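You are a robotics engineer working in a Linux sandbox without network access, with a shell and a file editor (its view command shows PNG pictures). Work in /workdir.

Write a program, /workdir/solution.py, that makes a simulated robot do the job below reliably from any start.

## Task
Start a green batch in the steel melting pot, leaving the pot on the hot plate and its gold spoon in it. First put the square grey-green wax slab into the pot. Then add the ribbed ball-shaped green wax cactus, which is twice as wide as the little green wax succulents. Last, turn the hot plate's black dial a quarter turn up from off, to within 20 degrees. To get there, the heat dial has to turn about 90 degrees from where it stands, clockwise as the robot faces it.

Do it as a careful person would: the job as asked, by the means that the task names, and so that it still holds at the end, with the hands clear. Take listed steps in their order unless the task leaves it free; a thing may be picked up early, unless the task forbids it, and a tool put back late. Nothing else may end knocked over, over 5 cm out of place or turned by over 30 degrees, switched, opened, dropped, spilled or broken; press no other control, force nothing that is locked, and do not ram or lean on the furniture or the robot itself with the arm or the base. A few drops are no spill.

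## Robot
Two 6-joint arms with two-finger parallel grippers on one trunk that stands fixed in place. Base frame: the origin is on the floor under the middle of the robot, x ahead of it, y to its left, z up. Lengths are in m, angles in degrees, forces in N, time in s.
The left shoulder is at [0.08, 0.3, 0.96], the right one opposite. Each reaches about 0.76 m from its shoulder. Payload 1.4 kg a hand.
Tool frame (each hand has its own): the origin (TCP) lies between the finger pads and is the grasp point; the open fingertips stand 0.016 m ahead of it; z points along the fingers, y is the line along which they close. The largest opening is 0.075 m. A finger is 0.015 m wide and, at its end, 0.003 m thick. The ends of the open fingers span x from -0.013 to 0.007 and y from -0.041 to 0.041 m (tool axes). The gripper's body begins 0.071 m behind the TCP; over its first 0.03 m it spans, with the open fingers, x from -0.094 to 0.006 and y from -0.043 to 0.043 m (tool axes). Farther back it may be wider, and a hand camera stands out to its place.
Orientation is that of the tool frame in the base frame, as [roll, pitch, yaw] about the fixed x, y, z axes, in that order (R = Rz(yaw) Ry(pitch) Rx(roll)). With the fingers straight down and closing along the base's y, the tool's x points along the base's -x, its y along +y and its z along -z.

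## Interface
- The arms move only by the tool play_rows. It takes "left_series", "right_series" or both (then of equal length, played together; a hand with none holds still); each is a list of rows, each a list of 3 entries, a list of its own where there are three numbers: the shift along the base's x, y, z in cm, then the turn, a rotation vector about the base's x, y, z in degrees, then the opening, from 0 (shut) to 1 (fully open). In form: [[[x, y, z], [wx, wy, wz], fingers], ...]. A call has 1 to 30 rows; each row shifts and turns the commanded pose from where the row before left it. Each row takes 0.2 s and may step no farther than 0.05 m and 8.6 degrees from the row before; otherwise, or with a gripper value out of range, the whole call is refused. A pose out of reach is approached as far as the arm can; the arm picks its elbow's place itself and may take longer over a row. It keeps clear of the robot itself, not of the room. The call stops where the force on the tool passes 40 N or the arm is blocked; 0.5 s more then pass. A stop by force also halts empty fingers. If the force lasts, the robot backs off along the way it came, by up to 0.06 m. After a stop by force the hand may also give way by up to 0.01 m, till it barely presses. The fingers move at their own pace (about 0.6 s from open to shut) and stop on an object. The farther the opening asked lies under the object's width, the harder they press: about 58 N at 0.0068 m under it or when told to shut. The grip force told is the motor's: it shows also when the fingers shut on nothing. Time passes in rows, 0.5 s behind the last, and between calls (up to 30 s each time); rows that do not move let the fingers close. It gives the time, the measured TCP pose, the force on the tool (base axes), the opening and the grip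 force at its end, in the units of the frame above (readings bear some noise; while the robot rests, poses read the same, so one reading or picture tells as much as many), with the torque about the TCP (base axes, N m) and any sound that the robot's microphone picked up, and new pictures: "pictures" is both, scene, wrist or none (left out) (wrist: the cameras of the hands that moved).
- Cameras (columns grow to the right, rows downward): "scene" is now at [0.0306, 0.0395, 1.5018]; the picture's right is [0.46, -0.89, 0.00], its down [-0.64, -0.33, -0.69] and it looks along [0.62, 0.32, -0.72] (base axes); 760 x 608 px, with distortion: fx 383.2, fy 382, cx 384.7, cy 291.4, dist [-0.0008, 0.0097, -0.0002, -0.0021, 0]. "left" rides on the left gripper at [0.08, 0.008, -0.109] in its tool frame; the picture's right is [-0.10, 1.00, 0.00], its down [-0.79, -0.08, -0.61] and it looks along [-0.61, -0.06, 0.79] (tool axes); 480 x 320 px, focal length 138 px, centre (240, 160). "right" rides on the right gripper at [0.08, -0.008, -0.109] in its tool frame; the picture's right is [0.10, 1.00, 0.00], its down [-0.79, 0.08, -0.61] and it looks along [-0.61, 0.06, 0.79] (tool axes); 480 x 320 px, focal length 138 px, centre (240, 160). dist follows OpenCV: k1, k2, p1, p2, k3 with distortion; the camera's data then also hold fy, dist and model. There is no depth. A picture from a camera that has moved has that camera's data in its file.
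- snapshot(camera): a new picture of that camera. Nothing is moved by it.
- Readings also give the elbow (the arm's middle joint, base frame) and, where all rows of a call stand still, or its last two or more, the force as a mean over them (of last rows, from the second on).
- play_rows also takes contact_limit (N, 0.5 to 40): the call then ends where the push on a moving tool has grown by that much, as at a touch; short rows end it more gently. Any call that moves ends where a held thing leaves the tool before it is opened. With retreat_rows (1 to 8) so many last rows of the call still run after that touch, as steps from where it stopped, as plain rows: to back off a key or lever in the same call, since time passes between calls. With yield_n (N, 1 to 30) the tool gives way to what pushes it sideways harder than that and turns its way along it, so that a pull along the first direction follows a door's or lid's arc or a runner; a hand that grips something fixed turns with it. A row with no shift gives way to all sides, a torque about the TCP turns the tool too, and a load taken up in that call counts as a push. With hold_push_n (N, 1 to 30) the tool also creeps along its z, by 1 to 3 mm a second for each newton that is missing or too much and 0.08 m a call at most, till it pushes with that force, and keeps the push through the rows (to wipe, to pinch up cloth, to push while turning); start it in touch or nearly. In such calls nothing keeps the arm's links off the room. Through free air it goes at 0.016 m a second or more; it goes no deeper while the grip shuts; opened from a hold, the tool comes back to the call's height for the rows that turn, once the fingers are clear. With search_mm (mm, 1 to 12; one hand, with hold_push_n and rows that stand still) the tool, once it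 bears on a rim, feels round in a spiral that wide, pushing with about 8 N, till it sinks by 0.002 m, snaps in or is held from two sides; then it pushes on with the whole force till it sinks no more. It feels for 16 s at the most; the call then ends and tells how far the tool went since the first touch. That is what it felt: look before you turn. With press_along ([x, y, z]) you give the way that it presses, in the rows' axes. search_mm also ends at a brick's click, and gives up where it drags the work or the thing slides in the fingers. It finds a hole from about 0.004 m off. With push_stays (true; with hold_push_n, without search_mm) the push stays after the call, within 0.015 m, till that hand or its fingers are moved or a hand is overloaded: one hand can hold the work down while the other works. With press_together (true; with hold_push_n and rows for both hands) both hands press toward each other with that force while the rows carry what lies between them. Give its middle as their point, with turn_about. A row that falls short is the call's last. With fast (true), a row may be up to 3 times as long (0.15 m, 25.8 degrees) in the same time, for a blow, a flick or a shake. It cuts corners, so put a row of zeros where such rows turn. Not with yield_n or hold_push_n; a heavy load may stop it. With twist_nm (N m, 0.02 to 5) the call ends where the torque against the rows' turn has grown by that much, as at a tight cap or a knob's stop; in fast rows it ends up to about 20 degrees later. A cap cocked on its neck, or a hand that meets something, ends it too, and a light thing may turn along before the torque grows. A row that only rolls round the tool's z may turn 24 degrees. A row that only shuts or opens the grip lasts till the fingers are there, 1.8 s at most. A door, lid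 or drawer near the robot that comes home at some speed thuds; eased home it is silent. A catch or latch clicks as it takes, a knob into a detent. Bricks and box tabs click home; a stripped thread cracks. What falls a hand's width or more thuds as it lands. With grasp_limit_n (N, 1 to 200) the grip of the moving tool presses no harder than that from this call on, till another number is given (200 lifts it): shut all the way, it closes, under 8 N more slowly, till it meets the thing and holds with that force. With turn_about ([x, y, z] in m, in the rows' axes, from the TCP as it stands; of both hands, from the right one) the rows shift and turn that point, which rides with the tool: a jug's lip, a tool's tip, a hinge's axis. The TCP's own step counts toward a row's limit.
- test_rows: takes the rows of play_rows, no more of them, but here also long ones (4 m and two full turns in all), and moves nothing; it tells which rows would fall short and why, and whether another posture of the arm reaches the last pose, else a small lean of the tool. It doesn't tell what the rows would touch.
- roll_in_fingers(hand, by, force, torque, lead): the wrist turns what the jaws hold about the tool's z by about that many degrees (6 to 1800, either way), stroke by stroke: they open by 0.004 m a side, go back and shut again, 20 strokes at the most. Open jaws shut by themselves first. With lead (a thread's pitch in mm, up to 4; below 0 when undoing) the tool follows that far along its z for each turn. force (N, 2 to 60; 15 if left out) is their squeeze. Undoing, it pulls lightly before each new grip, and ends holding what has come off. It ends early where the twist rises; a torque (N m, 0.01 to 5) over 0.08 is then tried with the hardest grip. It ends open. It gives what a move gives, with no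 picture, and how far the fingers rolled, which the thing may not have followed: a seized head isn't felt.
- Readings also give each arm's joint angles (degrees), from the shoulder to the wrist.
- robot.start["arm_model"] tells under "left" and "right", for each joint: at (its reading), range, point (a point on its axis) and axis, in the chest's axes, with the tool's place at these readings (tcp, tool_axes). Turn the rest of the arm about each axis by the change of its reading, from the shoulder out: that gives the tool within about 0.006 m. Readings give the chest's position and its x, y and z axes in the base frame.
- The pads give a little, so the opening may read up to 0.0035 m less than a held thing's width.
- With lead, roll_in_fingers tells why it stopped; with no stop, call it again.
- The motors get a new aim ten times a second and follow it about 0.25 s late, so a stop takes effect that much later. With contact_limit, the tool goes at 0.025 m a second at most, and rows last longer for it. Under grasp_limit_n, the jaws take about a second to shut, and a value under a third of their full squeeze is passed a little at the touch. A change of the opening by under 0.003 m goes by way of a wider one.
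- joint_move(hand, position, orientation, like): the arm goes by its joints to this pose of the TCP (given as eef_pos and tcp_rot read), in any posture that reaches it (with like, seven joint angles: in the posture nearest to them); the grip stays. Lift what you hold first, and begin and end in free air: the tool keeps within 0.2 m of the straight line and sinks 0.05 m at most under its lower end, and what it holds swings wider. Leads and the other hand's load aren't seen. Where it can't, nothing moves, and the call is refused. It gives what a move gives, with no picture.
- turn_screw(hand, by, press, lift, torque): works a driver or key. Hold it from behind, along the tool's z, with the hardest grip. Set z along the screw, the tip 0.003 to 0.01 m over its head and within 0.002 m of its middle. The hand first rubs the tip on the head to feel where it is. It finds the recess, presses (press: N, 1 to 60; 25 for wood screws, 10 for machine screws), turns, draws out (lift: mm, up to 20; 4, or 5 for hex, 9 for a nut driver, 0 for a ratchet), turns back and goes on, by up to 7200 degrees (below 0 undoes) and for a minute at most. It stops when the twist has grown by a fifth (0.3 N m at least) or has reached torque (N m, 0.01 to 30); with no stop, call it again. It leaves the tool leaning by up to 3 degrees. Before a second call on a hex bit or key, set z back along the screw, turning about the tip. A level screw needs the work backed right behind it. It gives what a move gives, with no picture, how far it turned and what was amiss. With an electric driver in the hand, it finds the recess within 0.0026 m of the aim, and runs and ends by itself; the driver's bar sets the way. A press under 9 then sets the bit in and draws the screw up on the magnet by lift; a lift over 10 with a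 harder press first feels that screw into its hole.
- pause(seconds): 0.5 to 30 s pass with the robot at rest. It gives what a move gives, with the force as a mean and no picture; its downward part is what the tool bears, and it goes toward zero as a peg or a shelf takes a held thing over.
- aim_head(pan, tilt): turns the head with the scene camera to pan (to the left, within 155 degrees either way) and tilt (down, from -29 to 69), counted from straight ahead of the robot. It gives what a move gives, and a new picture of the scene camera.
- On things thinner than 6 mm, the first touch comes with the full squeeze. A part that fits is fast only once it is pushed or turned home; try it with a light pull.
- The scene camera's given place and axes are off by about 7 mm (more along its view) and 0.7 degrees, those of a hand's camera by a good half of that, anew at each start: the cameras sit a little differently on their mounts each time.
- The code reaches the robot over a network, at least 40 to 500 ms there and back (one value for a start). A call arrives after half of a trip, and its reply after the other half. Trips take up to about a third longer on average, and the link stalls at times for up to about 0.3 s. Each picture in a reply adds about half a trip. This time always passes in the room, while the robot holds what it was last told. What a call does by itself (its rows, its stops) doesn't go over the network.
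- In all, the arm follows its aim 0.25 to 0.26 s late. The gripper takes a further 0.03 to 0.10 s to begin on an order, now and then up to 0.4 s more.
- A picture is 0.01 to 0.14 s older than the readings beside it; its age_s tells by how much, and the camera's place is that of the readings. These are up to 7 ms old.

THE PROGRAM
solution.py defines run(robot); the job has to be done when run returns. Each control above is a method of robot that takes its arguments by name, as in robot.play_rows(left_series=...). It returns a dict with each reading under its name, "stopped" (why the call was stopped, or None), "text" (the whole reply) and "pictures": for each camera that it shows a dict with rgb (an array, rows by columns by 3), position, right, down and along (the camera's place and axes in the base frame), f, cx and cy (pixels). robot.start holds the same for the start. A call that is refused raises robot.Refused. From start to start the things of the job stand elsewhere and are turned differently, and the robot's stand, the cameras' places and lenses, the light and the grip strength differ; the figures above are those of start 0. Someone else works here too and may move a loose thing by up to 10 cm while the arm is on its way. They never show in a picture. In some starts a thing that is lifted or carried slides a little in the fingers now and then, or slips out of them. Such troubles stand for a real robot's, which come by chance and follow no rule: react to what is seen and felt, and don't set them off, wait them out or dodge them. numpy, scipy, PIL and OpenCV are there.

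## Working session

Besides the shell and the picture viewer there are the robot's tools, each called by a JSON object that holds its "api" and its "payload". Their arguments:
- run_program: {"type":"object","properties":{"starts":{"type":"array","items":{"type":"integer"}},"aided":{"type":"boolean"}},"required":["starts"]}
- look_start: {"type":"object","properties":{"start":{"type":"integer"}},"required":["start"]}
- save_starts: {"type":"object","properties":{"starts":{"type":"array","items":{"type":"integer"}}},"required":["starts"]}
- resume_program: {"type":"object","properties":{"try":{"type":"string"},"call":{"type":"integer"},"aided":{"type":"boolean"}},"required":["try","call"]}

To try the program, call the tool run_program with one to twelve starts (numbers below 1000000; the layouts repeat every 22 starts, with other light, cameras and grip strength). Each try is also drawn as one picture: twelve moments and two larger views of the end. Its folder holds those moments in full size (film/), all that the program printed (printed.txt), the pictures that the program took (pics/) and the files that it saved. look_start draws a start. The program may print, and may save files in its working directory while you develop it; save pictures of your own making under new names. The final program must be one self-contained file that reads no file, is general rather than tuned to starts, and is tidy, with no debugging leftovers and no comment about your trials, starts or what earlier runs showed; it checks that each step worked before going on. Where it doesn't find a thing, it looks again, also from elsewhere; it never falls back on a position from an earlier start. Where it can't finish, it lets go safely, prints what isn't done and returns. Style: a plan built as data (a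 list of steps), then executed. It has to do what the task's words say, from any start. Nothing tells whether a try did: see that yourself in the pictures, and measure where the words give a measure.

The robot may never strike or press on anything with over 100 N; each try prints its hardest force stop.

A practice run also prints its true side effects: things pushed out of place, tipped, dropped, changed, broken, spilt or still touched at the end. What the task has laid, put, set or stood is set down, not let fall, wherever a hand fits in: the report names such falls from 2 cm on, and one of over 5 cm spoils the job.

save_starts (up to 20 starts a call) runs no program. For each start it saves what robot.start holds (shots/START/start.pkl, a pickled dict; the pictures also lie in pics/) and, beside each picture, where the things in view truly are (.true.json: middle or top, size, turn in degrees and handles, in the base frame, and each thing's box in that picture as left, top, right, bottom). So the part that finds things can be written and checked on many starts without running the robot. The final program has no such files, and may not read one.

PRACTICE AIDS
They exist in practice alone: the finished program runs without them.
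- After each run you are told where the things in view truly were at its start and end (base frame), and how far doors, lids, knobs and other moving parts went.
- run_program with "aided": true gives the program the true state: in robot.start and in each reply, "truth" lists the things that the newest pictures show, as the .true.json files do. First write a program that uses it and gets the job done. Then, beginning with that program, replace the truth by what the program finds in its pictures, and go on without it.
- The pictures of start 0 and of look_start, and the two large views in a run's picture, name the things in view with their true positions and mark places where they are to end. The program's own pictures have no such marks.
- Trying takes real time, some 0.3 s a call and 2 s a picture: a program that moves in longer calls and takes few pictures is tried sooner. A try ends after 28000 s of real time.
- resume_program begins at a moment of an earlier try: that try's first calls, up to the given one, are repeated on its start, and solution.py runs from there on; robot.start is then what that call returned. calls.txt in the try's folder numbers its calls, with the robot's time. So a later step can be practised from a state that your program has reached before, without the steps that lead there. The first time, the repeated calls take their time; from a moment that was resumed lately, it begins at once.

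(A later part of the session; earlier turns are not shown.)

{"api": "run_program", "payload": {"starts": [9,13,20], "aided": true}}

```text
start 9: the program ran to its end; ended at 219 s after 115 calls; force stops 0; side effects: wax succulent was pushed out of place; picture: runs/026_start9/film.png
truly, at the start (base frame, m): grey-green wax slab middle [0.474, 0.049, 0.759], turned -45.0 degrees; steel melting pot middle [0.691, 0.177, 0.849], turned -43.0 degrees; green wax cactus middle [0.476, 0.412, 0.764], turned -37.0 degrees; heat dial middle [0.68, 0.067, 0.778], turned to 0.0 degrees (shut 0.0, open 252.0); pink heart mould middle [0.407, 0.349, 0.756], turned -42.0 degrees; lime wax heart middle [0.537, 0.349, 0.81], turned -156.0 degrees; ochre wax heart middle [0.508, 0.364, 0.754], turned 155.0 degrees; lime wax heart middle [0.549, 0.365, 0.808], turned 72.0 degrees; rose-shaped wax succulent middle [0.544, 0.307, 0.759], turned -45.0 degrees; tulip glass of lime hearts middle [0.548, 0.352, 0.777], turned 6.0 degrees; sage wax heart middle [0.581, 0.324, 0.803], turned 144.0 degrees; pointed wax succulent middle [0.566, 0.285, 0.758], turned -45.0 degrees; seven-cup succulent mould middle [0.264, 0.458, 0.836], turned -35.0 degrees; black plastic spacer middle [0.449, 0.467, 0.753], turned -129.0 degrees; tool case lid middle [0.317, 0.493, 0.815], turned to -0.0 degrees (shut 0.0, open 100.0); tulip glass of sage hearts middle [0.592, 0.326, 0.777], turned -11.0 degrees
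truly, at the end (base frame, m): grey-green wax slab middle [0.715, 0.152, 0.841], turned 155.0 degrees; steel melting pot middle [0.691, 0.177, 0.849], turned -43.0 degrees; green wax cactus middle [0.595, 0.232, 0.772], turned -74.0 degrees; heat dial middle [0.68, 0.067, 0.778], turned to 0.0 degrees (shut 0.0, open 252.0); vanilla oil bottle cap middle [0.354, 0.721, 1.055], turned -135.0 degrees; white tissue middle [0.621, -0.238, 0.794], its own corners [[0.585, -0.262, 0.772], [0.617, -0.28, 0.779], [0.664, -0.216, 0.784], [0.634, -0.207, 0.763]], 47% lying open; vanilla oil bottle middle [0.354, 0.721, 1.018], turned -135.0 degrees; lavender oil bottle cap middle [0.332, 0.771, 1.055], turned -153.0 degrees; steel weighing dish middle [0.442, 0.668, 1.01], turned -45.0 degrees; lavender oil bottle middle [0.332, 0.771, 1.018], turned -153.0 degrees; gloves box middle [0.591, -0.492, 0.752], turned -34.0 degrees; seven-cup succulent mould middle [0.264, 0.458, 0.836], turned -35.0 degrees; power strip middle [0.69, -0.301, 0.767], turned -62.0 degrees; blue silicone tub middle [0.342, 0.547, 0.838], turned -45.0 degrees; cotton wicks box middle [0.684, -0.31, 0.737], turned -37.0 degrees; hot plate plug middle [0.711, -0.276, 0.794], turned -62.0 degrees
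truly, parts that move: heat dial turns from 0 (shut) to 252 (open) degrees: 0 at the start, 0 to 0 on the way, 0 at the end; tool case lid turns from 0 (shut) to 100 (open) degrees: -0 at the start, -0 to -0 on the way, -0 at the end; red power switch turns from -11 (shut) to 11 (open) degrees: 11 at the start, 11 to 11 on the way, 11 at the end
Trying again, because the wax slab slipped out.
Trying again, because the wax cactus slipped out.
Trying again, because the fingers missed the wax cactus.
Stopped, because the wax cactus cannot be reached without pushing the pot. Not done: put the cactus into the pot; turn the dial a quarter turn up; take the hand away.

start 13: the program ran to its end; ended at 77 s after 42 calls; force stops 0; side effects: wax slab was dropped, not set down; grey-green wax slab was let fall 13 cm into its place; picture: runs/026_start13/film.png
truly, at the start (base frame, m): grey-green wax slab middle [0.474, 0.12, 0.759], turned -45.0 degrees; steel melting pot middle [0.691, 0.248, 0.849], turned -43.0 degrees; green wax cactus middle [0.476, 0.483, 0.764], turned -37.0 degrees; heat dial middle [0.68, 0.138, 0.778], turned to 0.0 degrees (shut 0.0, open 252.0); pink heart mould middle [0.407, 0.419, 0.756], turned -42.0 degrees; flat daisy mould middle [0.554, 0.256, 0.755], turned -32.0 degrees; rose-shaped wax succulent middle [0.544, 0.378, 0.759], turned -45.0 degrees; ochre wax heart middle [0.508, 0.435, 0.754], turned 155.0 degrees; pointed wax succulent middle [0.566, 0.356, 0.758], turned -45.0 degrees; plump-leaved wax succulent middle [0.597, 0.346, 0.757], turned -45.0 degrees; tulip glass of sage hearts middle [0.592, 0.397, 0.777], turned -11.0 degrees; orange daisy glass candle middle [0.534, 0.472, 0.771], turned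 -45.0 degrees; small flower mould middle [0.578, 0.178, 0.756], turned -20.0 degrees; bead-leaved wax succulent middle [0.621, 0.33, 0.757], turned -45.0 degrees; gloves box middle [0.591, -0.422, 0.752], turned -34.0 degrees; seven-cup succulent mould middle [0.264, 0.529, 0.836], turned -35.0 degrees
truly, at the end (base frame, m): grey-green wax slab middle [0.626, 0.165, 0.798], turned -16.0 degrees; steel melting pot middle [0.691, 0.248, 0.849], turned -42.0 degrees; green wax cactus middle [0.476, 0.483, 0.764], turned -37.0 degrees; heat dial middle [0.68, 0.138, 0.778], turned to 0.0 degrees (shut 0.0, open 252.0); gloves box middle [0.591, -0.422, 0.752], turned -34.0 degrees; white tissue middle [0.621, -0.167, 0.794], its own corners [[0.585, -0.192, 0.772], [0.617, -0.209, 0.779], [0.664, -0.146, 0.784], [0.634, -0.136, 0.763]], 47% lying open; seven-cup succulent mould middle [0.264, 0.529, 0.836], turned -35.0 degrees; dye chips box middle [0.631, -0.459, 0.791], turned -56.0 degrees; tool case lid middle [0.317, 0.564, 0.815], turned to -0.0 degrees (shut 0.0, open 100.0); blue silicone tub middle [0.342, 0.617, 0.838], turned -45.0 degrees; steel weighing dish middle [0.442, 0.739, 1.01], turned -45.0 degrees; power strip middle [0.69, -0.23, 0.767], turned -62.0 degrees; cotton wicks box middle [0.684, -0.239, 0.737], turned -37.0 degrees; hot plate plug middle [0.711, -0.205, 0.794], turned -62.0 degrees; white tool case middle [0.317, 0.564, 0.778], turned -45.0 degrees; red power switch middle [0.745, -0.201, 0.785], turned to 11.0 degrees (shut -11.0, open 11.0)
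truly, parts that move: heat dial turns from 0 (shut) to 252 (open) degrees: 0 at the start, 0 to 0 on the way, 0 at the end; tool case lid turns from 0 (shut) to 100 (open) degrees: -0 at the start, -0 to -0 on the way, -0 at the end; kitchen scale tare button slides from 0 (shut) to 2 (open) mm: -0 at the start, -0 to -0 on the way, -0 at the end; red power switch turns from -11 (shut) to 11 (open) degrees: 11 at the start, 11 to 11 on the way, 11 at the end
Trying again, because the wax slab slipped out.
Stopped, because the wax slab cannot be reached without pushing the pot. Not done: put the slab into the pot; put the cactus into the pot; turn the dial a quarter turn up; take the hand away.

start 20: the program ran to its end; ended at 290 s after 162 calls; force stops 0; side effects: none; picture: runs/026_start20/film.png
truly, at the start (base frame, m): grey-green wax slab middle [0.438, 0.156, 0.759], turned -45.0 degrees; steel melting pot middle [0.656, 0.283, 0.849], turned -43.0 degrees; green wax cactus middle [0.44, 0.518, 0.764], turned -37.0 degrees; heat dial middle [0.645, 0.173, 0.778], turned to 0.0 degrees (shut 0.0, open 252.0); flat daisy mould middle [0.519, 0.291, 0.755], turned -32.0 degrees; rose-shaped wax succulent middle [0.508, 0.413, 0.759], turned -45.0 degrees; pink heart mould middle [0.371, 0.455, 0.756], turned -42.0 degrees; pointed wax succulent middle [0.531, 0.391, 0.758], turned -45.0 degrees; small flower mould middle [0.543, 0.213, 0.756], turned -20.0 degrees; lime wax heart middle [0.513, 0.471, 0.808], turned 72.0 degrees; plump-leaved wax succulent middle [0.562, 0.381, 0.757], turned -45.0 degrees; tulip glass of lime hearts middle [0.513, 0.458, 0.777], turned 6.0 degrees; ochre wax heart middle [0.472, 0.47, 0.754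], turned 155.0 degrees; gloves box middle [0.555, -0.386, 0.752], turned -34.0 degrees; tulip glass of sage hearts middle [0.556, 0.432, 0.777], turned -11.0 degrees; bead-leaved wax succulent middle [0.586, 0.365, 0.757], turned -45.0 degrees
truly, at the end (base frame, m): steel melting pot middle [0.655, 0.283, 0.849], turned -43.0 degrees; green wax cactus middle [0.674, 0.253, 0.853], turned -81.0 degrees; heat dial middle [0.645, 0.173, 0.778], turned to 86.3 degrees (shut 0.0, open 252.0); gloves box middle [0.555, -0.386, 0.752], turned -34.0 degrees; dye chips box middle [0.596, -0.424, 0.791], turned -56.0 degrees; white tissue middle [0.586, -0.132, 0.794], its own corners [[0.549, -0.156, 0.772], [0.582, -0.174, 0.779], [0.629, -0.11, 0.784], [0.599, -0.101, 0.763]], 47% lying open; seven-cup succulent mould middle [0.229, 0.564, 0.836], turned -35.0 degrees; power strip middle [0.654, -0.195, 0.767], turned -62.0 degrees; cotton wicks box middle [0.649, -0.204, 0.737], turned -37.0 degrees; hot plate plug middle [0.675, -0.17, 0.794], turned -62.0 degrees; tool case lid middle [0.282, 0.6, 0.815], turned to -0.0 degrees (shut 0.0, open 100.0); steel weighing dish middle [0.407, 0.774, 1.01], turned -45.0 degrees; blue silicone tub middle [0.306, 0.653, 0.838], turned -45.0 degrees; scrap of wrapping film middle [0.652, -0.115, 0.763], turned -38.0 degrees; red power switch middle [0.709, -0.166, 0.785], turned to 11.0 degrees (shut -11.0, open 11.0); blue pen cap middle [0.472, -0.397, 0.538], turned -98.0 degrees
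truly, parts that move: heat dial turns from 0 (shut) to 252 (open) degrees: 0 at the start, 0 to 86.3 on the way, 86.3 at the end; tool case lid turns from 0 (shut) to 100 (open) degrees: -0 at the start, -0 to -0 on the way, -0 at the end; red power switch turns from -11 (shut) to 11 (open) degrees: 11 at the start, 11 to 11 on the way, 11 at the end
Trying again, because the wax slab slipped out.
Trying again, because the wax cactus slipped out.
Done.
```

```bash
cd /workdir && dev/build.sh && wc solution.py && cat dev/build.sh && sed -n 1,330p solution.py
```

```text
1342 solution.py
 1342  7864 62820 solution.py
#!/bin/bash
# build.sh            -> final;  build.sh dev 'FAULTS python'
cd /workdir; cat src/[a-y]_*.py > solution.py
if [ "$1" = dev ]; then cat dev/harness.py >> solution.py; echo "$2" >> solution.py; fi
python -c "import solution" && rm -rf __pycache__ && wc -l solution.py
"""Start a green wax batch: slab into the pot, cactus into the pot, heat dial a quarter turn up.

The left arm does the job.  The head camera gives a first map of the desk; the hand camera
then measures each thing again, relative to the fingers, right before it is touched.
Lengths are in metres and angles in degrees.
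"""
from collections import namedtuple
from itertools import combinations, product

import cv2
import numpy as np
from scipy import ndimage
from scipy.optimize import least_squares
from scipy.spatial.transform import Rotation
from scipy.special import softmax

UP = np.array([0.0, 0.0, 1.0])


class Failed(Exception):
    """A step could not be completed."""


class Interrupted(Failed):
    """A move ended early, or the fingers lost what they held.  Worth another try."""


# ---------------------------------------------------------------- geometry

def unit(v):
    v = np.asarray(v, float)
    return v / np.maximum(np.linalg.norm(v, axis=-1, keepdims=True), 1e-12)


def turn(rotvec):
    """Rotation matrix of a rotation vector in degrees."""
    return Rotation.from_rotvec(rotvec, degrees=True).as_matrix()


def rotvec(matrix):
    return Rotation.from_matrix(matrix).as_rotvec(degrees=True)


def heading(yaw):
    a = np.radians(yaw)
    return np.stack([np.cos(a), np.sin(a), np.zeros_like(a)], -1)


def bearing(v):
    return np.degrees(np.arctan2(v[1], v[0]))


def wrap(angle, period=360):
    return (angle + period / 2) % period - period / 2


def tool_axes(azimuth, tilt):
    """Fingers tilted from straight down toward an azimuth, with the hand camera trailing."""
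    return turn([0, 0, azimuth]) @ turn([0, -tilt, 0]) @ np.diag([-1.0, 1, -1])


def circle(radius, z=0.0, n=36):
    return radius * heading(np.arange(n) * 360 / n) + z * UP


def lattice(half, step):
    """Offsets that fill a box with these half sizes."""
    axes = [step * np.arange(-int(h / step), int(h / step) + 1) for h in half]
    return np.stack(np.meshgrid(*axes), -1).reshape(-1, len(half))


# ---------------------------------------------------------------- the arm

class Arm:
    """Kinematics and motion of the left arm, with its joint friction allowed for."""

    JOINTS = [0, 1, 3, 4, 5, 6]
    FRICTION = np.array([0.17, 0.65, 0.55, 0.33, 0.33, 0.3])   # how far each joint stops short
    MIN_ELBOW = 35   # any straighter, the arm shakes
    MAX_GAP = 0.075

    def __init__(self, robot):
        self.robot = robot
        model, chest = robot.start["arm_model"]["left"], np.array(robot.start["chest position"])
        self.zero = np.array(model["at"])[self.JOINTS]
        self.limits = np.array(model["range"])[self.JOINTS] + [2.0, -2.0]
        self.limits[2, 0] = self.MIN_ELBOW
        self.points = np.array(model["point"])[self.JOINTS] + chest
        self.axes = unit(np.array(model["axis"])[self.JOINTS])
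        self.zero_tcp = np.array(model["tcp"]) + chest
        self.read(robot.start)
        self.zero_axes = self.R
        self.grip = 1.0
        self.rebase()

    def read(self, reply):
        self.reply = reply
        self.p = np.array(reply["left_eef_pos"])
        self.R = Rotation.from_euler("xyz", reply["left_tcp_rot"], degrees=True).as_matrix()
        self.q = np.array(reply["left_joint angles"])[self.JOINTS]
        self.gap = reply["left_finger_gap"]

    def rebase(self):
        """Take the measured pose as the commanded one."""
        self.goal, self.command = self.q, (self.p, self.R)
        self.lead, self.trim = np.zeros(6), np.zeros(6)

    def forward(self, q):
        """TCP, tool axes, and each joint's point and axis."""
        R, t, points, axes = np.eye(3), np.zeros(3), [], []
        for point, axis, angle in zip(self.points, self.axes, np.radians(q - self.zero)):
            points.append(R @ point + t)
            axes.append(R @ axis)
            R = R @ cv2.Rodrigues(axis * angle)[0]
            t = points[-1] - R @ point
        return R @ self.zero_tcp + t, R @ self.zero_axes, np.array(points), np.array(axes)

    def inverse(self, p, R, seed=None):
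        """The joint angles that come nearest to a pose, and by how much they miss it."""
        q = np.array(self.zero if seed is None else seed, float)
        for _ in range(30):
            t, Q, points, axes = self.forward(q)
            miss = np.r_[p - t, 0.2 * cv2.Rodrigues(R @ Q.T)[0].ravel()]
            J = np.vstack([np.cross(axes, t - points).T, 0.2 * axes.T])
            step = np.degrees(np.linalg.solve(J.T @ J + 1e-4 * np.eye(6), J.T @ miss))
            new = np.clip(q + step / max(1, np.abs(step).max() / 20), *self.limits.T)
            if np.abs(new - q).max() < 0.005:
                break
            q = new
        return q, np.linalg.norm(miss)

    def radial(self, p):
        """The azimuth of a place, as seen from the shoulder."""
        return bearing(p - self.points[0])

    def reaches(self, p, R, spare=0):
        """Does the arm reach this pose, with so many degrees of its elbow to spare?"""
        q, miss = self.inverse(p, R)
        return miss < 5e-4 and q[2] >= self.MIN_ELBOW + spare

    def leaned(self, p, R):
        """The axes R, leaned outward just as far as the arm needs to reach p."""
        across = heading(self.radial(p) - 90)
        for lean in range(0, 60, 2):
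            if self.reaches(p, turn(lean * across) @ R):
                return turn(lean * across) @ R
        raise Failed("a place is out of reach")

    def line(self, p, R, speed):
        """Joint angles, one set a row, along a straight line of the tool."""
        p0, R0 = self.forward(self.goal)[:2]
        spin = rotvec(R @ R0.T)
        rows = int(np.ceil(max(np.linalg.norm(p - p0) / (0.2 * speed), np.linalg.norm(spin) / 5, 1)))
        path = [self.goal]
        for s in np.arange(1, rows + 1) / rows:
            path.append(self.inverse(p0 + s * (p - p0), turn(s * spin) @ R0, path[-1])[0])
        return path[1:]

    def swing(self, p, R, speed):
        """Joint angles, one set a row, along a straight line of the joints."""
        end, miss = self.inverse(p, R, self.goal)
        if miss > 0.003:
            raise Failed("a pose is out of reach")
        length = np.linalg.norm(p - self.forward(self.goal)[0])
        rows = int(np.ceil(max(length / (0.2 * speed), np.abs(end - self.goal).max() / 4, 1)))
        return list(np.linspace(self.goal, end, rows + 1)[1:])

    def rows_to(self, q):
        """The rows that take the command to joint angles q, leading each joint by its friction."""
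        self.lead = np.clip(self.lead + 8 * (q - self.goal), -self.FRICTION, self.FRICTION)
        self.trim = self.trim * np.exp(-np.linalg.norm(q - self.goal) / 20)
        self.goal = q
        p, R = self.forward(q + self.lead + self.trim)[:2]
        shift, spin = p - self.command[0], rotvec(R @ self.command[1].T)
        self.command = p, R
        n = int(np.ceil(max(np.linalg.norm(shift) / 0.048, np.linalg.norm(spin) / 8.4, 1)))
        return [[(100 * shift / n).tolist(), (spin / n).tolist(), self.grip]] * n

    def play(self, path, rest=1, **options):
        """Run a joint path.  False if the call was stopped on the way."""
        rows = [row for q in path for row in self.rows_to(q)]
        rows += [[[0, 0, 0], [0, 0, 0], self.grip]] * rest
        for first in range(0, len(rows), 30):
            self.read(self.robot.play_rows(left_series=rows[first:first + 30], pictures="none", **options))
            if self.reply["stopped"]:
                self.rebase()
                return False
        return True

    def settle(self):
        """Trim the command until the tool reads where it was sent."""
        p, R, points, axes = self.forward(self.goal)
        J = np.vstack([np.cross(axes, p - points).T, 0.1 * axes.T])
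        for _ in range(3):
            if np.linalg.norm(p - self.p) < 0.003:
                break
            miss = np.r_[p - self.p, 0.1 * np.radians(rotvec(R @ self.R.T))]
            short = np.degrees(np.linalg.solve(J.T @ J + 0.08 ** 2 * np.eye(6), J.T @ miss))
            self.lead = np.clip(self.lead + 1.3 * short, -self.FRICTION, self.FRICTION)
            self.trim = self.trim + 0.7 * short
            self.trim /= max(1, np.abs(self.trim).max() / 1.2)
            self.play([self.goal])

    def move(self, p, R, speed=0.15, straight=False, exact=False, **options):
        done = self.play((self.line if straight else self.swing)(np.array(p, float), R, speed), **options)
        if done and exact:
            self.settle()
        return done

    def relax(self):
        """Drop the lead, which the jolt of a grip would turn into a step."""
        self.lead = np.zeros(6)
        self.play([self.goal], rest=0)

    def set_gap(self, gap, **options):
        self.grip = float(np.clip(gap / self.MAX_GAP, 0, 1))
        return self.play([], rest=2, **options)


# ---------------------------------------------------------------- pictures

class View:
    """A picture with the pose and lens of the camera that took it."""

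    def __init__(self, picture):
        self.rgb = np.asarray(picture["rgb"], np.float32)
        self.grey = self.rgb.mean(2)
        self.pos = np.array(picture["position"], float)
        axes = np.stack([picture["right"], picture["down"], picture["along"]], 1)
        self.R = Rotation.from_matrix(axes).as_matrix()
        self.K = np.array([[picture["f"], 0, picture["cx"] - 0.5],
                           [0, picture.get("fy", picture["f"]), picture["cy"] - 0.5], [0, 0, 1]])
        self.dist = np.array(picture.get("dist", np.zeros(5)), float)
        self.hidden = np.zeros(self.grey.shape, np.uint8)   # pixels covered by the hand
        self.tcp, self.error = self.pos, np.eye(3)   # error: from the hand's read axes to its true ones

    def project(self, points):
        c = (np.asarray(points, float) - self.pos) @ self.R
        x, y = np.moveaxis(c[..., :2] / np.maximum(c[..., 2:], 1e-3), -1, 0)
        if self.dist.any():
            k1, k2, p1, p2, k3 = self.dist
            r = np.minimum(x * x + y * y, 3)
            g = 1 + r * (k1 + r * (k2 + r * k3))
            x, y = x * g + 2 * p1 * x * y + p2 * (r + 2 * x * x), y * g + p1 * (r + 2 * y * y) + 2 * p2 * x * y
        return np.stack([self.K[0, 0] * x + self.K[0, 2], self.K[1, 1] * y + self.K[1, 2]], -1)

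    def rays(self, pixels):
        xy = cv2.undistortPoints(np.array(pixels, float).reshape(-1, 1, 2), self.K, self.dist).reshape(-1, 2)
        return unit(np.c_[xy, np.ones(len(xy))] @ self.R.T)

    def on_level(self, pixels, z):
        """Where the pixels' rays meet the height z."""
        d = self.rays(pixels)
        return self.pos + d * ((z - self.pos[2]) / np.minimum(d[:, 2], -1e-3))[:, None]

    def sees(self, pixels):
        h, w = self.grey.shape
        u, v = np.moveaxis(np.round(pixels).astype(int), -1, 0)
        inside = (u > 0) & (u < w - 1) & (v > 0) & (v < h - 1)
        return inside & (self.hidden[v.clip(0, h - 1), u.clip(0, w - 1)] == 0)

    def mask(self, points, grow=0):
        """The pixels covered by the convex hull of the points."""
        mask = np.zeros_like(self.hidden)
        cv2.fillConvexPoly(mask, cv2.convexHull(self.project(points).clip(-2000, 2000).round().astype(np.int32)), 1)
        return cv2.dilate(mask, np.ones((2 * grow + 1,) * 2, np.uint8))

    def correct(self, rotation):
        """Turn the camera, and the hand that bears it, about the TCP."""
        self.pos = self.tcp + rotation @ (self.pos - self.tcp)
        self.R, self.error = rotation @ self.R, rotation @ self.error


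def sample(image, pixels):
    return ndimage.map_coordinates(image, [pixels[..., 1], pixels[..., 0]], order=1, mode="nearest")


def softened(misses, scale):
    """Residuals in which misses beyond the scale count for little."""
    return np.sign(misses) * scale * np.sqrt(np.log1p((misses / scale) ** 2))


class Lines:
    """A picture's straight edges, in the camera's axes as read.  Most run along the room's three axes."""

    def __init__(self, view, ignore=lambda pixels: False):
        image = (255 * (view.grey / 255) ** 0.7).astype(np.uint8)
        found = cv2.createLineSegmentDetector(cv2.LSD_REFINE_STD, 0.8, 0.6, 1.2).detect(image)[0]
        ends = np.zeros((1, 2, 2)) if found is None else found.reshape(-1, 2, 2).astype(float)
        a, b = (view.rays(ends[:, i]) @ view.error for i in (0, 1))
        length = np.linalg.norm(ends[:, 0] - ends[:, 1], axis=1)
        keep = (length > 14) & view.sees(ends.mean(1)) & np.logical_not(ignore(ends.mean(1)))
        self.normal, self.middle, self.length = unit(np.cross(a, b))[keep], unit(a + b)[keep], length[keep]
        self.noise = np.radians(0.25) + 0.35 / self.length

    def slant(self, axes):
        """By how much each edge misses each of these axes."""
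        return self.normal @ axes / np.sqrt(np.maximum(1 - (self.middle @ axes) ** 2, 0.05))

    def support(self, axes):
        return np.exp(-0.5 * (np.abs(self.slant(axes)).min(-1) / (self.noise + 0.009)) ** 2) @ self.length / 40

    def room_yaw(self):
        """The room's yaw, up to quarter turns."""
        yaws = np.arange(0, 90, 0.25)
        return yaws[ndimage.gaussian_filter1d(self.support(turn(yaws[:, None] * UP)), 3, mode="wrap").argmax()]

    def camera_error(self, room, guess):
        """The rotation vector, close to this guess, that lines the edges up with the room's axes."""
        def residuals(w):
            miss = self.slant(turn(-w) @ room)[rows, axis] / self.noise[rows]
            return np.r_[softened(miss, 1), (w - guess) / 0.4]

        w = guess
        for _ in range(3):
            off = np.abs(self.slant(turn(-w) @ room))
            rows = np.flatnonzero(off.min(1) < 3 * self.noise + 0.009)
            axis = off.argmin(1)[rows]
            w = least_squares(residuals, w).x
        return w


def hull_edges(view, points):
    """Index pairs that run round the outline of a convex body in the picture."""
    order = cv2.convexHull(view.project(points).astype(np.float32), returnPoints=False).ravel()
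    return np.c_[order, np.roll(order, -1)]


def trace(view, image, ends, reach):
    """Look across projected edges for the steepest fall of the image from inside to outside.
```

```bash
cd /workdir && sed -n 330,800p solution.py
```

```text
    """Look across projected edges for the steepest fall of the image from inside to outside.

    Gives, for places along the edges: the edge's index, the share along it, the outward
    normal, the pixel found and the steepness there."""
    span = ends[:, 1] - ends[:, 0]
    length = np.linalg.norm(span, axis=1)
    arc = np.arange(0.5, length.sum(), max(1.5, length.sum() / 200))
    edge = np.searchsorted(np.cumsum(length), arc)
    share = 1 - (np.cumsum(length)[edge] - arc) / length[edge]
    normal = unit(span[edge, ::-1] * [1, -1])
    start = ends[edge, 0] + share[:, None] * span[edge]
    steps = np.arange(-reach - 2, reach + 2.1, 0.5)
    pixels = start[:, None] + steps[:, None] * normal[:, None]
    fall = -ndimage.gaussian_filter1d(sample(image, pixels), 1.5, axis=1, order=1, mode="nearest")
    k = 4 + np.argmax((fall * np.exp(-0.5 * (steps / reach) ** 2))[:, 4:-4], 1)
    before, peak, after = (fall[np.arange(len(k)), k + i] for i in (-1, 0, 1))
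    offset = steps[k] + 0.5 * np.clip(0.5 * (after - before) / np.maximum(2 * peak - before - after, 1e-6), -1, 1)
    found = start + offset[:, None] * normal
    ok = view.sees(start) & view.sees(found) & (peak > 0)
    return edge[ok], share[ok], normal[ok], found[ok], peak[ok]


Fit = namedtuple("Fit", "x agreement")


def fit_outlines(parts, guess, spread, reaches=(6, 4, 2.5, 2), marks=lambda x: []):
    """Fit a model's parameters so that its edges lie on edges in pictures.

    Each part is (view, image, points(x), edges); edges=None takes the outline of a convex body.
    The agreement is the share of the visible edges that were found where the model has them."""
    guess, spread = np.array(guess, float), np.array(spread, float)
    x = guess
    for reach in reaches:
        traced = []
        for view, image, points, edges in parts:
            edges = hull_edges(view, points(x)) if edges is None else edges
            edge, share, normal, found, peak = trace(view, image, view.project(points(x))[edges], reach)
            if len(edge):
                weight = np.minimum(peak / np.percentile(peak, 60), 1)
                traced.append((view, points, edges[edge], share[:, None], normal, found, weight))
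        if sum(len(t[2]) for t in traced) < 12:
            return Fit(x, 0.0)
        weights = np.concatenate([t[-1] for t in traced])

        def misses(x):
            out = []
            for view, points, pairs, share, normal, found, _ in traced:
                ends = view.project(points(x))[pairs]
                out.append(((ends[:, 0] * (1 - share) + ends[:, 1] * share - found) * normal).sum(1))
            return np.concatenate(out)

        def residuals(x):
            return np.r_[weights * softened(misses(x), reach / 4), 3 * np.array(marks(x)), (x - guess) / spread]

        x = least_squares(residuals, x, x_scale=spread, max_nfev=12).x
    return Fit(x, float(np.mean((np.abs(misses(x)) < 1) & (weights > 0.25))))


# ---------------------------------------------------------------- the hand and its camera

TIP = 0.016          # how far the fingertips stand ahead of the TCP
UNDERSIDE = 0.007    # tool x of the fingers' straight edge, on the camera's side
FINGER = np.array([  # a finger's outline as the hand camera sees it; y counts from its pad
    [UNDERSIDE, 0.0224, -0.0602], [UNDERSIDE, 0.0217, -0.0476], [UNDERSIDE, 0.0057, -0.0099],
    [UNDERSIDE, 0.0009, TIP], [UNDERSIDE, 0.0, TIP], [-0.0054, 0.0, TIP], [-0.0476, 0.0021, -0.03]])


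def finger_outlines(gap):
    one = FINGER + [0, gap / 2, 0]
    return np.vstack([one, one * [1, -1, 1]])


def calibrate_mount(shots):
    """The hand camera's true place on the hand, from the outline of the fingers.

    shots are (picture, TCP, tool axes, gap), taken against a plain wall."""
    parts = []
    for picture, p, R, gap in shots:
        view = View(picture)
        view.pos, view.R = R.T @ (view.pos - p), R.T @ view.R
        chain = np.arange(6 if gap > 0.03 else 4)
        edges = np.vstack([np.c_[chain + 1, chain], np.c_[chain + 7, chain + 8]])

        def points(x, gap=gap, eye=view.pos):
            return eye + (finger_outlines(gap) - eye - x[:3]) @ turn(x[3:])

        parts.append((view, -view.grey, points, edges))
    fit = fit_outlines(parts, np.zeros(6), [0.004, 0.004, 0.006, 0.4, 0.4, 0.4], reaches=(14, 8, 5, 3, 2))
    if fit.agreement < 0.6:
        return None
    return view.pos + fit.x[:3], turn(fit.x[3:]) @ view.R


def hand_view(shot, mount):
    """The hand camera's view, with the hand itself masked."""
    picture, p, R, gap = shot
    view = View(picture)
    view.tcp, view.pos, view.R = p, p + R @ mount[0], R @ mount[1]
    finger = np.vstack([FINGER, [[-0.094, 0.0, -0.06], [-0.094, 0.022, -0.06]]]) + [0, gap / 2, 0]
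    plate = np.array([[x, y, z] for x in (0.008, -0.094) for y in (-0.047, 0.047) for z in (-0.06, -0.092)])
    motor = np.vstack([circle(0.032, z, 8) for z in (-0.092, -0.14)]) - [0.044, 0, 0]
    for part in (finger, finger * [1, -1, 1], plate, motor):
        view.hidden |= view.mask(p + part @ R.T, grow=2)
    return view


class Leveller:
    """Finds the hand's true orientation from the room's edges.

    The joints stand some degrees off their readings.  Each view adds to the score of every
    possible set of offsets; the three parallel joints count as one."""

    JOINTS = [0, 1, 4, 5]
    OFFSETS = lattice((3, 7, 4, 7), 1)

    def __init__(self, arm):
        self.arm = arm
        self.scores = -0.5 * np.sum((self.OFFSETS / [1.3, 3, 2, 3]) ** 2, 1)

    def errors(self):
        """The hand's error in its present posture, as a rotation vector for each set of offsets."""
        return self.OFFSETS @ self.arm.forward(self.arm.q)[3][self.JOINTS]

    def guess(self):
        return softmax(self.scores) @ self.errors()

    def level(self, view, desk, askew, learn):
        """Correct the view.  Left out are the bodies in askew and all to the right of the desk."""
        mask = sum(view.mask(body, grow=6) for body in askew)
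        corner = desk.to_base([-0.12, -0.22, 0]) - view.pos

        def ignore(pixels):
            return (sample(mask, pixels) > 0) | (np.cross(corner, view.rays(pixels))[:, 2] < 0)

        lines = Lines(view, ignore)
        if learn:
            self.scores += 0.7 * lines.support(turn(-self.errors()) @ desk.axes)
        view.correct(turn(lines.camera_error(desk.axes, self.guess())) @ view.error.T)


class Desk:
    """The desk's frame: origin at the dial's pivot, x into the desk, y along it to the left."""

    def __init__(self, origin, yaw):
        self.origin, self.yaw, self.axes = np.array(origin, float), yaw, turn([0, 0, yaw])

    def to_base(self, points):
        return self.origin + np.asarray(points) @ self.axes.T

    def from_base(self, points):
        return (np.asarray(points) - self.origin) @ self.axes


# ---------------------------------------------------------------- the hot plate and the pot

TABLE = 0.75
DIAL_HEIGHT = 0.028
DIAL_RADIUS = 0.0145
DIAL_FACE = -0.0165
DIAL_STEP = 50.4                               # between the figures on the dial's side
BURNER = np.array([0.074, 0.030, 0.0262])      # middle of the burner's foot, in the desk's frame
BURNER_RADIUS = 0.053
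MARKS = [((0.0039, 0.0745, -0.0006), 0.6, 1.1),    # yellow triangle, red lamp and orange sticker:
         ((0.0044, 0.0560, 0.0095), -0.4, 0.3),    # place on the housing and range of hue
         ((0.0245, 0.0780, 0.0271), 0.25, 0.62)]
POT_RIM = TABLE + 0.130
POT_DEPTH = 0.062
POT_INNER, POT_OUTER = 0.0555, 0.063
HANDLE_LENGTH, HANDLE_HALF_WIDTH = 0.177, 0.0155


def round_dial(radius, x, angles):
    """Points round the dial's axis in the desk's frame; angles run clockwise from the top."""
    a = np.radians(angles)
    return np.stack(np.broadcast_arrays(x, -radius * np.sin(a), radius * np.cos(a)), -1)


def brightness(view, points):
    """Log brightness at the points; NaN where they are not seen."""
    pixels = view.project(points)
    return np.where(view.sees(pixels), np.log(sample(view.grey, pixels) + 15), np.nan)


def contrast(light, dark, most):
    return np.nan_to_num(np.clip(light - dark, -most, most)).mean(-1) / most


def best_offset(score, half, step):
    """The offset in a box with the highest score, searched coarsely and then finely."""
    offsets = lattice(half, step)
    scores = np.concatenate([score(part) for part in np.array_split(offsets, 1 + len(offsets) // 4000)])
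    fine = lattice(step * (np.array(half) > 0), step / 2)
    offsets = (offsets[np.argsort(scores)[-20:], None] + fine).reshape(-1, 3)
    scores = score(offsets)
    return offsets[scores.argmax()], scores.max()


def spot_hot_plate(view, desk, half, step):
    """Search for the black dial and the black burner on their white housing."""
    top, front = np.arange(-110, 31, 20), heading(np.arange(120, 221, 12.5))
    pairs = [(round_dial(0.026, 0.003, top), round_dial(0.009, -0.008, top)),
             (BURNER + 0.061 * front, BURNER + 0.05 * front + 0.006 * UP)]

    def score(offsets):
        return np.minimum(*[contrast(*[brightness(view, desk.to_base(p) + offsets[:, None]) for p in pair], 1.2)
                            for pair in pairs])

    offset, best = best_offset(score, half, step)
    return Desk(desk.origin + offset, desk.yaw), best


def warm_spots(view):
    """Centres and hues (0 red, 1 yellow) of the small warm-coloured spots in a picture."""
    red, green, blue = np.moveaxis(cv2.GaussianBlur(view.rgb, (0, 0), 0.7), -1, 0)
    warmth = np.log((red + 10) / (blue + 10))
    warmth -= cv2.resize(ndimage.median_filter(warmth[::4, ::4], 15), warmth.shape[::-1])
    labels = ndimage.label(warmth > 0.2)[0]
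    spots = [[-99, -99, -9]]
    for label, (rows, cols) in enumerate(ndimage.find_objects(labels), 1):
        if min(rows.start, cols.start) < 4 or rows.stop > len(red) - 4 or cols.stop > len(red[0]) - 4:
            continue
        box = np.s_[rows.start - 4:rows.stop + 4, cols.start - 4:cols.stop + 4]
        core = labels[box] == label
        if 3 <= core.sum() < 1500:
            near = ndimage.binary_dilation(core, iterations=2)
            weight = (red[box] - blue[box] * np.median((red[box] / (blue[box] + 0.1))[~near])) * near
            row, col = ndimage.center_of_mass(np.maximum(weight - 0.15 * weight.max(), 1e-6))
            hue = (green[box] - blue[box])[core].sum() / (red[box] - blue[box])[core].sum()
            spots.append([col + cols.start - 4, row + rows.start - 4, hue])
    return np.array(spots)


def fit_hot_plate(view, desk, spots):
    """Fit dial, burner and marks, starting from this desk.  Gives the fit and its merit."""
    ring = np.arange(0, 360, 7.5)
    dial = np.vstack([round_dial(DIAL_RADIUS, DIAL_FACE, ring), round_dial(0.018, 0.002, ring)])
    front = BURNER + BURNER_RADIUS * heading(np.arange(100, 241, 5.0))
    chain = np.c_[np.arange(1, len(front)), np.arange(len(front) - 1)]
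    seen = []
    for (place, _, _), pixels in zip(MARKS, spots):
        away = np.linalg.norm(pixels - view.project(desk.to_base(place)), axis=1)
        if away.min(initial=99) < 0.008 * view.K[0, 0] / np.linalg.norm(desk.to_base(place) - view.pos):
            seen.append((place, pixels[away.argmin()]))

    def placed(points):
        return lambda x: desk.origin + x[:3] + np.asarray(points) @ (turn(x[3:]) @ desk.axes).T

    def marks(x):
        return np.ravel([view.project(placed(place)(x)) - pixel for place, pixel in seen])

    fit = fit_outlines([(view, -view.grey, placed(dial), None), (view, -view.grey, placed(front), chain)],
                       np.zeros(6), [0.01] * 3 + [0.7] * 3, (5, 3, 2), marks=marks)
    hits = np.sum(np.linalg.norm(np.reshape(marks(fit.x), (-1, 2)), axis=1) < 2)
    return np.r_[desk.origin + fit.x[:3], fit.x[3:]], fit.agreement + 0.15 * hits


def measure_hot_plate(view, desk, half):
    """The desk's frame as this hand view has it.  Also corrects the view's orientation."""
    warm = warm_spots(view)
    spots = [warm[(warm[:, 2] > low) & (warm[:, 2] < high), :2] for _, low, high in MARKS]
    sightings = [(i, np.eye(3) - np.outer(ray, ray), view.pos - desk.to_base(MARKS[i][0]))
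                 for i, pixels in enumerate(spots) if len(pixels) for ray in view.rays(pixels)]
    offsets = [np.zeros(3)]
    for (i, A, a), (j, B, b) in combinations(sightings, 2):
        if i != j:
            offset, miss = np.linalg.lstsq(np.vstack([A, B]), np.r_[A @ a, B @ b], rcond=None)[:2]
            offsets += [offset] if miss.sum() < 0.002 ** 2 and np.abs(offset).max() < 1.5 * half else []
    guesses = [Desk(desk.origin + offset, desk.yaw) for offset in offsets[:4]]
    if len(guesses) == 1:
        guesses += [spot_hot_plate(view, desk, (half,) * 3, 0.004)[0]]
    x, merit = max((fit_hot_plate(view, guess, spots) for guess in guesses),
                   key=lambda fit: fit[1] - 0.1 * np.linalg.norm(fit[0][:3] - desk.origin) / half)
    if merit < 0.55:
        return None
    back = turn(-x[3:])
    view.correct(back)
    return Desk(view.tcp + back @ (x[:3] - view.tcp), desk.yaw)


def read_dial(view, desk):
    """The dial's angle, up to whole steps of its scale, from the white figures on its side."""
    eye = desk.from_base(view.pos)
    facing = np.degrees(np.arctan2(-eye[1], eye[2]))
    angles = facing + np.arange(-42.0, 43)

    def band(front, back):
        points = round_dial(DIAL_RADIUS + 0.001, np.linspace(front, back, 8)[:, None], angles)
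        return sample(view.grey, view.project(desk.to_base(points))).mean(0)

    figures, gleam = band(-0.0075, -0.0025), band(-0.0125, -0.0105)
    profile = figures - 0.7 * np.minimum(gleam, figures)
    phase, taper = 2 * np.pi * angles / DIAL_STEP, np.cos(np.radians(1.6 * (angles - facing)))
    waves = np.c_[np.cos(phase), np.sin(phase), np.ones(len(phase))]
    (cos, sin, _), miss = np.linalg.lstsq(waves * taper[:, None], profile * taper, rcond=None)[:2]
    clearness = 1 - miss.sum() / np.sum(((profile - profile.mean()) * taper) ** 2)
    return np.arctan2(sin, cos) * DIAL_STEP / (2 * np.pi) if clearness > 0.4 else None


def rim_directions(view, rim):
    """Directions from the pot's middle: all round, and those in which the inner wall is seen."""
    far = bearing(rim - view.pos)
    return heading(far + np.arange(-180, 181, 7.5)), heading(far + np.arange(-112.5, 113, 7.5))


def spot_pot(view, guess, half, step):
    """Search for the pot's rim: a ring that is lighter than what lies on either side."""
    around, wall = rim_directions(view, guess)

    def score(offsets):
        def ring(directions, radius, z):
            return brightness(view, guess + offsets[:, None] + radius * directions + z * UP)

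        inner = contrast(ring(wall, POT_INNER + 0.003, -0.001), ring(wall, POT_INNER - 0.003, -0.005), 0.5)
        flange = ring(around, POT_OUTER - 0.002, 0)
        outer = contrast(flange, ring(around, POT_OUTER + 0.004, -0.001), 0.3)
        black_inside = np.maximum(contrast(flange - 0.7, ring(around, 0.03, 0), 0.3), 0)   # as the burner is
        return 0.6 * inner + 0.4 * outer - (black_inside if view.dist.any() else 0)

    offset, best = best_offset(score, half, step)
    return guess + offset if best > (0.25 if view.dist.any() else 0.42) else None


def measure_pot(view, guess, half):
    """The middle of the pot's rim as this hand view has it."""
    centre = spot_pot(view, guess, (half,) * 3, 0.003)
    if centre is None:
        return None
    around, wall = rim_directions(view, centre)

    def arc(points):
        chain = np.c_[np.arange(len(points) - 1), np.arange(1, len(points))]
        return view, view.grey, lambda x: centre + x[:3] + points @ turn([x[3], x[4], 0]).T, chain

    fit = fit_outlines([arc(POT_INNER * wall - 0.002 * UP), arc(POT_OUTER * around[::-1] - 0.001 * UP)],
                       np.zeros(5), [0.004] * 3 + [0.4] * 2, (3, 2, 2))
    return centre + fit.x[:3] if fit.agreement > 0.45 else None


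def line_strength(view, image, points, across):
    """How much the image stands out along thin lines; points and across end in (n, 3)."""
    pixels = [view.project(points + k * across) for k in (0, -1, 1)]
    middle, left, right = (sample(image, p) for p in pixels)
    rise = np.minimum(middle - left, middle - right)
    return np.where(view.sees(pixels[0]), rise, 0)


def find_handle(view, rim):
    """A score for each whole degree: does the pot's two-wire handle point that way?"""
    out = heading(np.arange(360.0))[:, None]
    side = np.cross(UP, out)
    along = np.linspace(POT_OUTER + 0.004, HANDLE_LENGTH - 0.012, 30)[:, None]
    light = np.log(view.grey + 15)
    pink = np.log((view.rgb[..., 0] + 15) / (view.rgb[..., 1] + 15))
    wires = []
    for sign in (-1, 1):
        wire = rim + along * out + sign * HANDLE_HALF_WIDTH * side - 0.004 * UP
        rises = [line_strength(view, image, wire, 0.005 * side) for image in (light, -light, 3 * pink)]
        wires.append(ndimage.maximum_filter1d(np.clip(np.max(rises, 0), 0, 0.25).mean(1), 3, mode="wrap"))
    return ndimage.gaussian_filter1d(np.minimum(*wires), 1.0, mode="wrap")


def find_spoon(view, rim):
    """The spoon's lower and upper end, from the rim's middle, and how clearly it is seen."""
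    red, green, blue = np.moveaxis(np.log(view.rgb + 15), -1, 0)
    gold = np.minimum(red, green + 0.25) - blue
    out = heading(np.arange(0, 360, 1.5))[:, None, None]
    aside = np.arange(-0.03, 0.031, 0.003)[:, None, None]
    low = -0.02 * out + aside * np.cross(UP, out) - (POT_DEPTH - 0.002) * UP
    span = POT_INNER * out + 0.002 * UP - low
    shaft = rim + low + np.linspace(0.3, 1.35, 24)[:, None] * span
    across = 0.006 * unit(np.cross(span, rim - view.pos))
    score = np.clip(line_strength(view, gold, shaft, across), 0, 0.4).mean(-1)
    score *= np.sqrt(np.linalg.norm(np.cross(unit(span), unit(rim - view.pos)), axis=-1))[..., 0]
    i, j = np.unravel_index(score.argmax(), score.shape)
    return np.array([low[i, j, 0], low[i, j, 0] + 0.135 * unit(span[i, j, 0])]), score[i, j]


# ---------------------------------------------------------------- the wax

SLAB_SIDE, SLAB_HEIGHT = 0.056, 0.019
CACTUS_RADIUS, CACTUS_HEIGHT = 0.026, 0.028
GOOD_FIT = 1.15   # least merit of an outline that is taken for the wax


class Pose(namedtuple("Pose", "p R")):
    """Of a piece of wax: the middle of its underside, and its axes."""

    def place(self, points):
        return self.p + points @ self.R.T


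def rounded_square(side, z, corner=0.011):
    quarters = [(side / 2 - corner) * np.sqrt(2) * heading(a + 45.0) + corner * heading(a + np.linspace(0, 90, 5))
                for a in (0, 90, 180, 270)]
    return np.vstack(quarters) + z * UP


def balanced(view, around):
    """The picture without its colour cast, judged by the grey and white table tops."""
    h, w = view.grey.shape
    pixels = np.stack(np.meshgrid(np.arange(2, w, 5), np.arange(2, h, 5)), -1).reshape(-1, 2)
    colours = np.log(cv2.blur(view.rgb, (5, 5))[pixels[:, 1], pixels[:, 0]] + 1)
    near = np.linalg.norm(view.on_level(pixels, TABLE) - around, axis=1) < 0.3
    tints = (colours - colours[:, 1:2])[near & view.sees(pixels) & (colours.min(1) > 4.2) & (colours.max(1) < 5.5)]
    cast = np.zeros(3)
    for width in (0.15, 0.08, 0.05):
        close = np.abs(tints - cast).max(1) < width
        if close.sum() > 30:
            cast = np.median(tints[close], 0)
    return view.rgb * np.exp(-cast).astype(np.float32)


class Slab:
    name = "wax slab"
    width, height = SLAB_SIDE, SLAB_HEIGHT
    opening, squeeze, tilt = 0.075, 25, 0   # how it is gripped
    overreach, clearance = 0.006, 0.004     # of the fingertips: past its middle, over its underside
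    bed = 0.0                               # how high over the pot's floor it comes to lie
    green, greener = 0.2, 0.07              # how green it is, and how much greener it makes the pot
    outline = rounded_square(SLAB_SIDE, SLAB_HEIGHT)
    body = np.vstack([outline, lattice((0.025, 0.025, 0), 0.008)])

    @staticmethod
    def pixels(rgb):
        red, green, blue = np.moveaxis(np.log(cv2.GaussianBlur(rgb, (0, 0), 1.3) + 5), -1, 0)
        return (green - blue > 0.085) & (green - blue < 0.33) & (green - red > -0.005) & (green - red < 0.15)

    @staticmethod
    def edge_image(rgb):
        red, green, blue = np.moveaxis(rgb, -1, 0)
        return np.maximum(2 * green - red - blue, -5) + 0.1 * green

    @staticmethod
    def judge(view, blob):
        """The pose of a slab that would show as this blob, and how badly its size fits."""
        flat = view.on_level(np.argwhere(blob)[:, ::-1], TABLE + SLAB_HEIGHT)[:, :2]
        centre, size, yaw = cv2.minAreaRect(flat.astype(np.float32))
        misfit = np.abs(np.log((np.array(size) + 1e-6) / (SLAB_SIDE + 0.003))).max()
        return Pose(np.array([*centre, TABLE]), turn([0, 0, yaw])), misfit

    @staticmethod
    def facing(pose, azimuth):
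        """The nearest azimuth from which the fingers close on two flat sides."""
        return azimuth + wrap(bearing(pose.R[:, 0]) - azimuth, 90)


class Cactus:
    name = "wax cactus"
    width, height = 2 * CACTUS_RADIUS, CACTUS_HEIGHT
    opening, squeeze, tilt = 0.069, 20, 28
    overreach, clearance = -0.004, 0.001
    bed = SLAB_HEIGHT + 0.006
    green, greener = 0.6, 0.15
    outline = np.vstack([circle(CACTUS_RADIUS * r, CACTUS_HEIGHT * z, 24) for r, z in
                         [(0.96, 0.02), (1, 0.2), (0.95, 0.45), (0.8, 0.72), (0.58, 0.91), (0.3, 1)]])
    body = np.vstack([outline[::2], lattice((0.017, 0.017, 0), 0.008)])

    @staticmethod
    def pixels(rgb):
        red, green, blue = np.moveaxis(np.log(cv2.GaussianBlur(rgb, (0, 0), 1.0) + 8), -1, 0)
        return (green - red > 0.2) & (green - blue > 0.15)

    @staticmethod
    def edge_image(rgb):
        red, green, blue = np.moveaxis(rgb, -1, 0)
        return np.clip((green - np.maximum(red, blue)) / np.sqrt(green + 10), 0, 2.5)

    @staticmethod
    def judge(view, blob):
        """The pose of a cactus that would show as this blob, and how badly its size fits."""
        depth = ndimage.distance_transform_edt(ndimage.binary_fill_holes(blob))
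```

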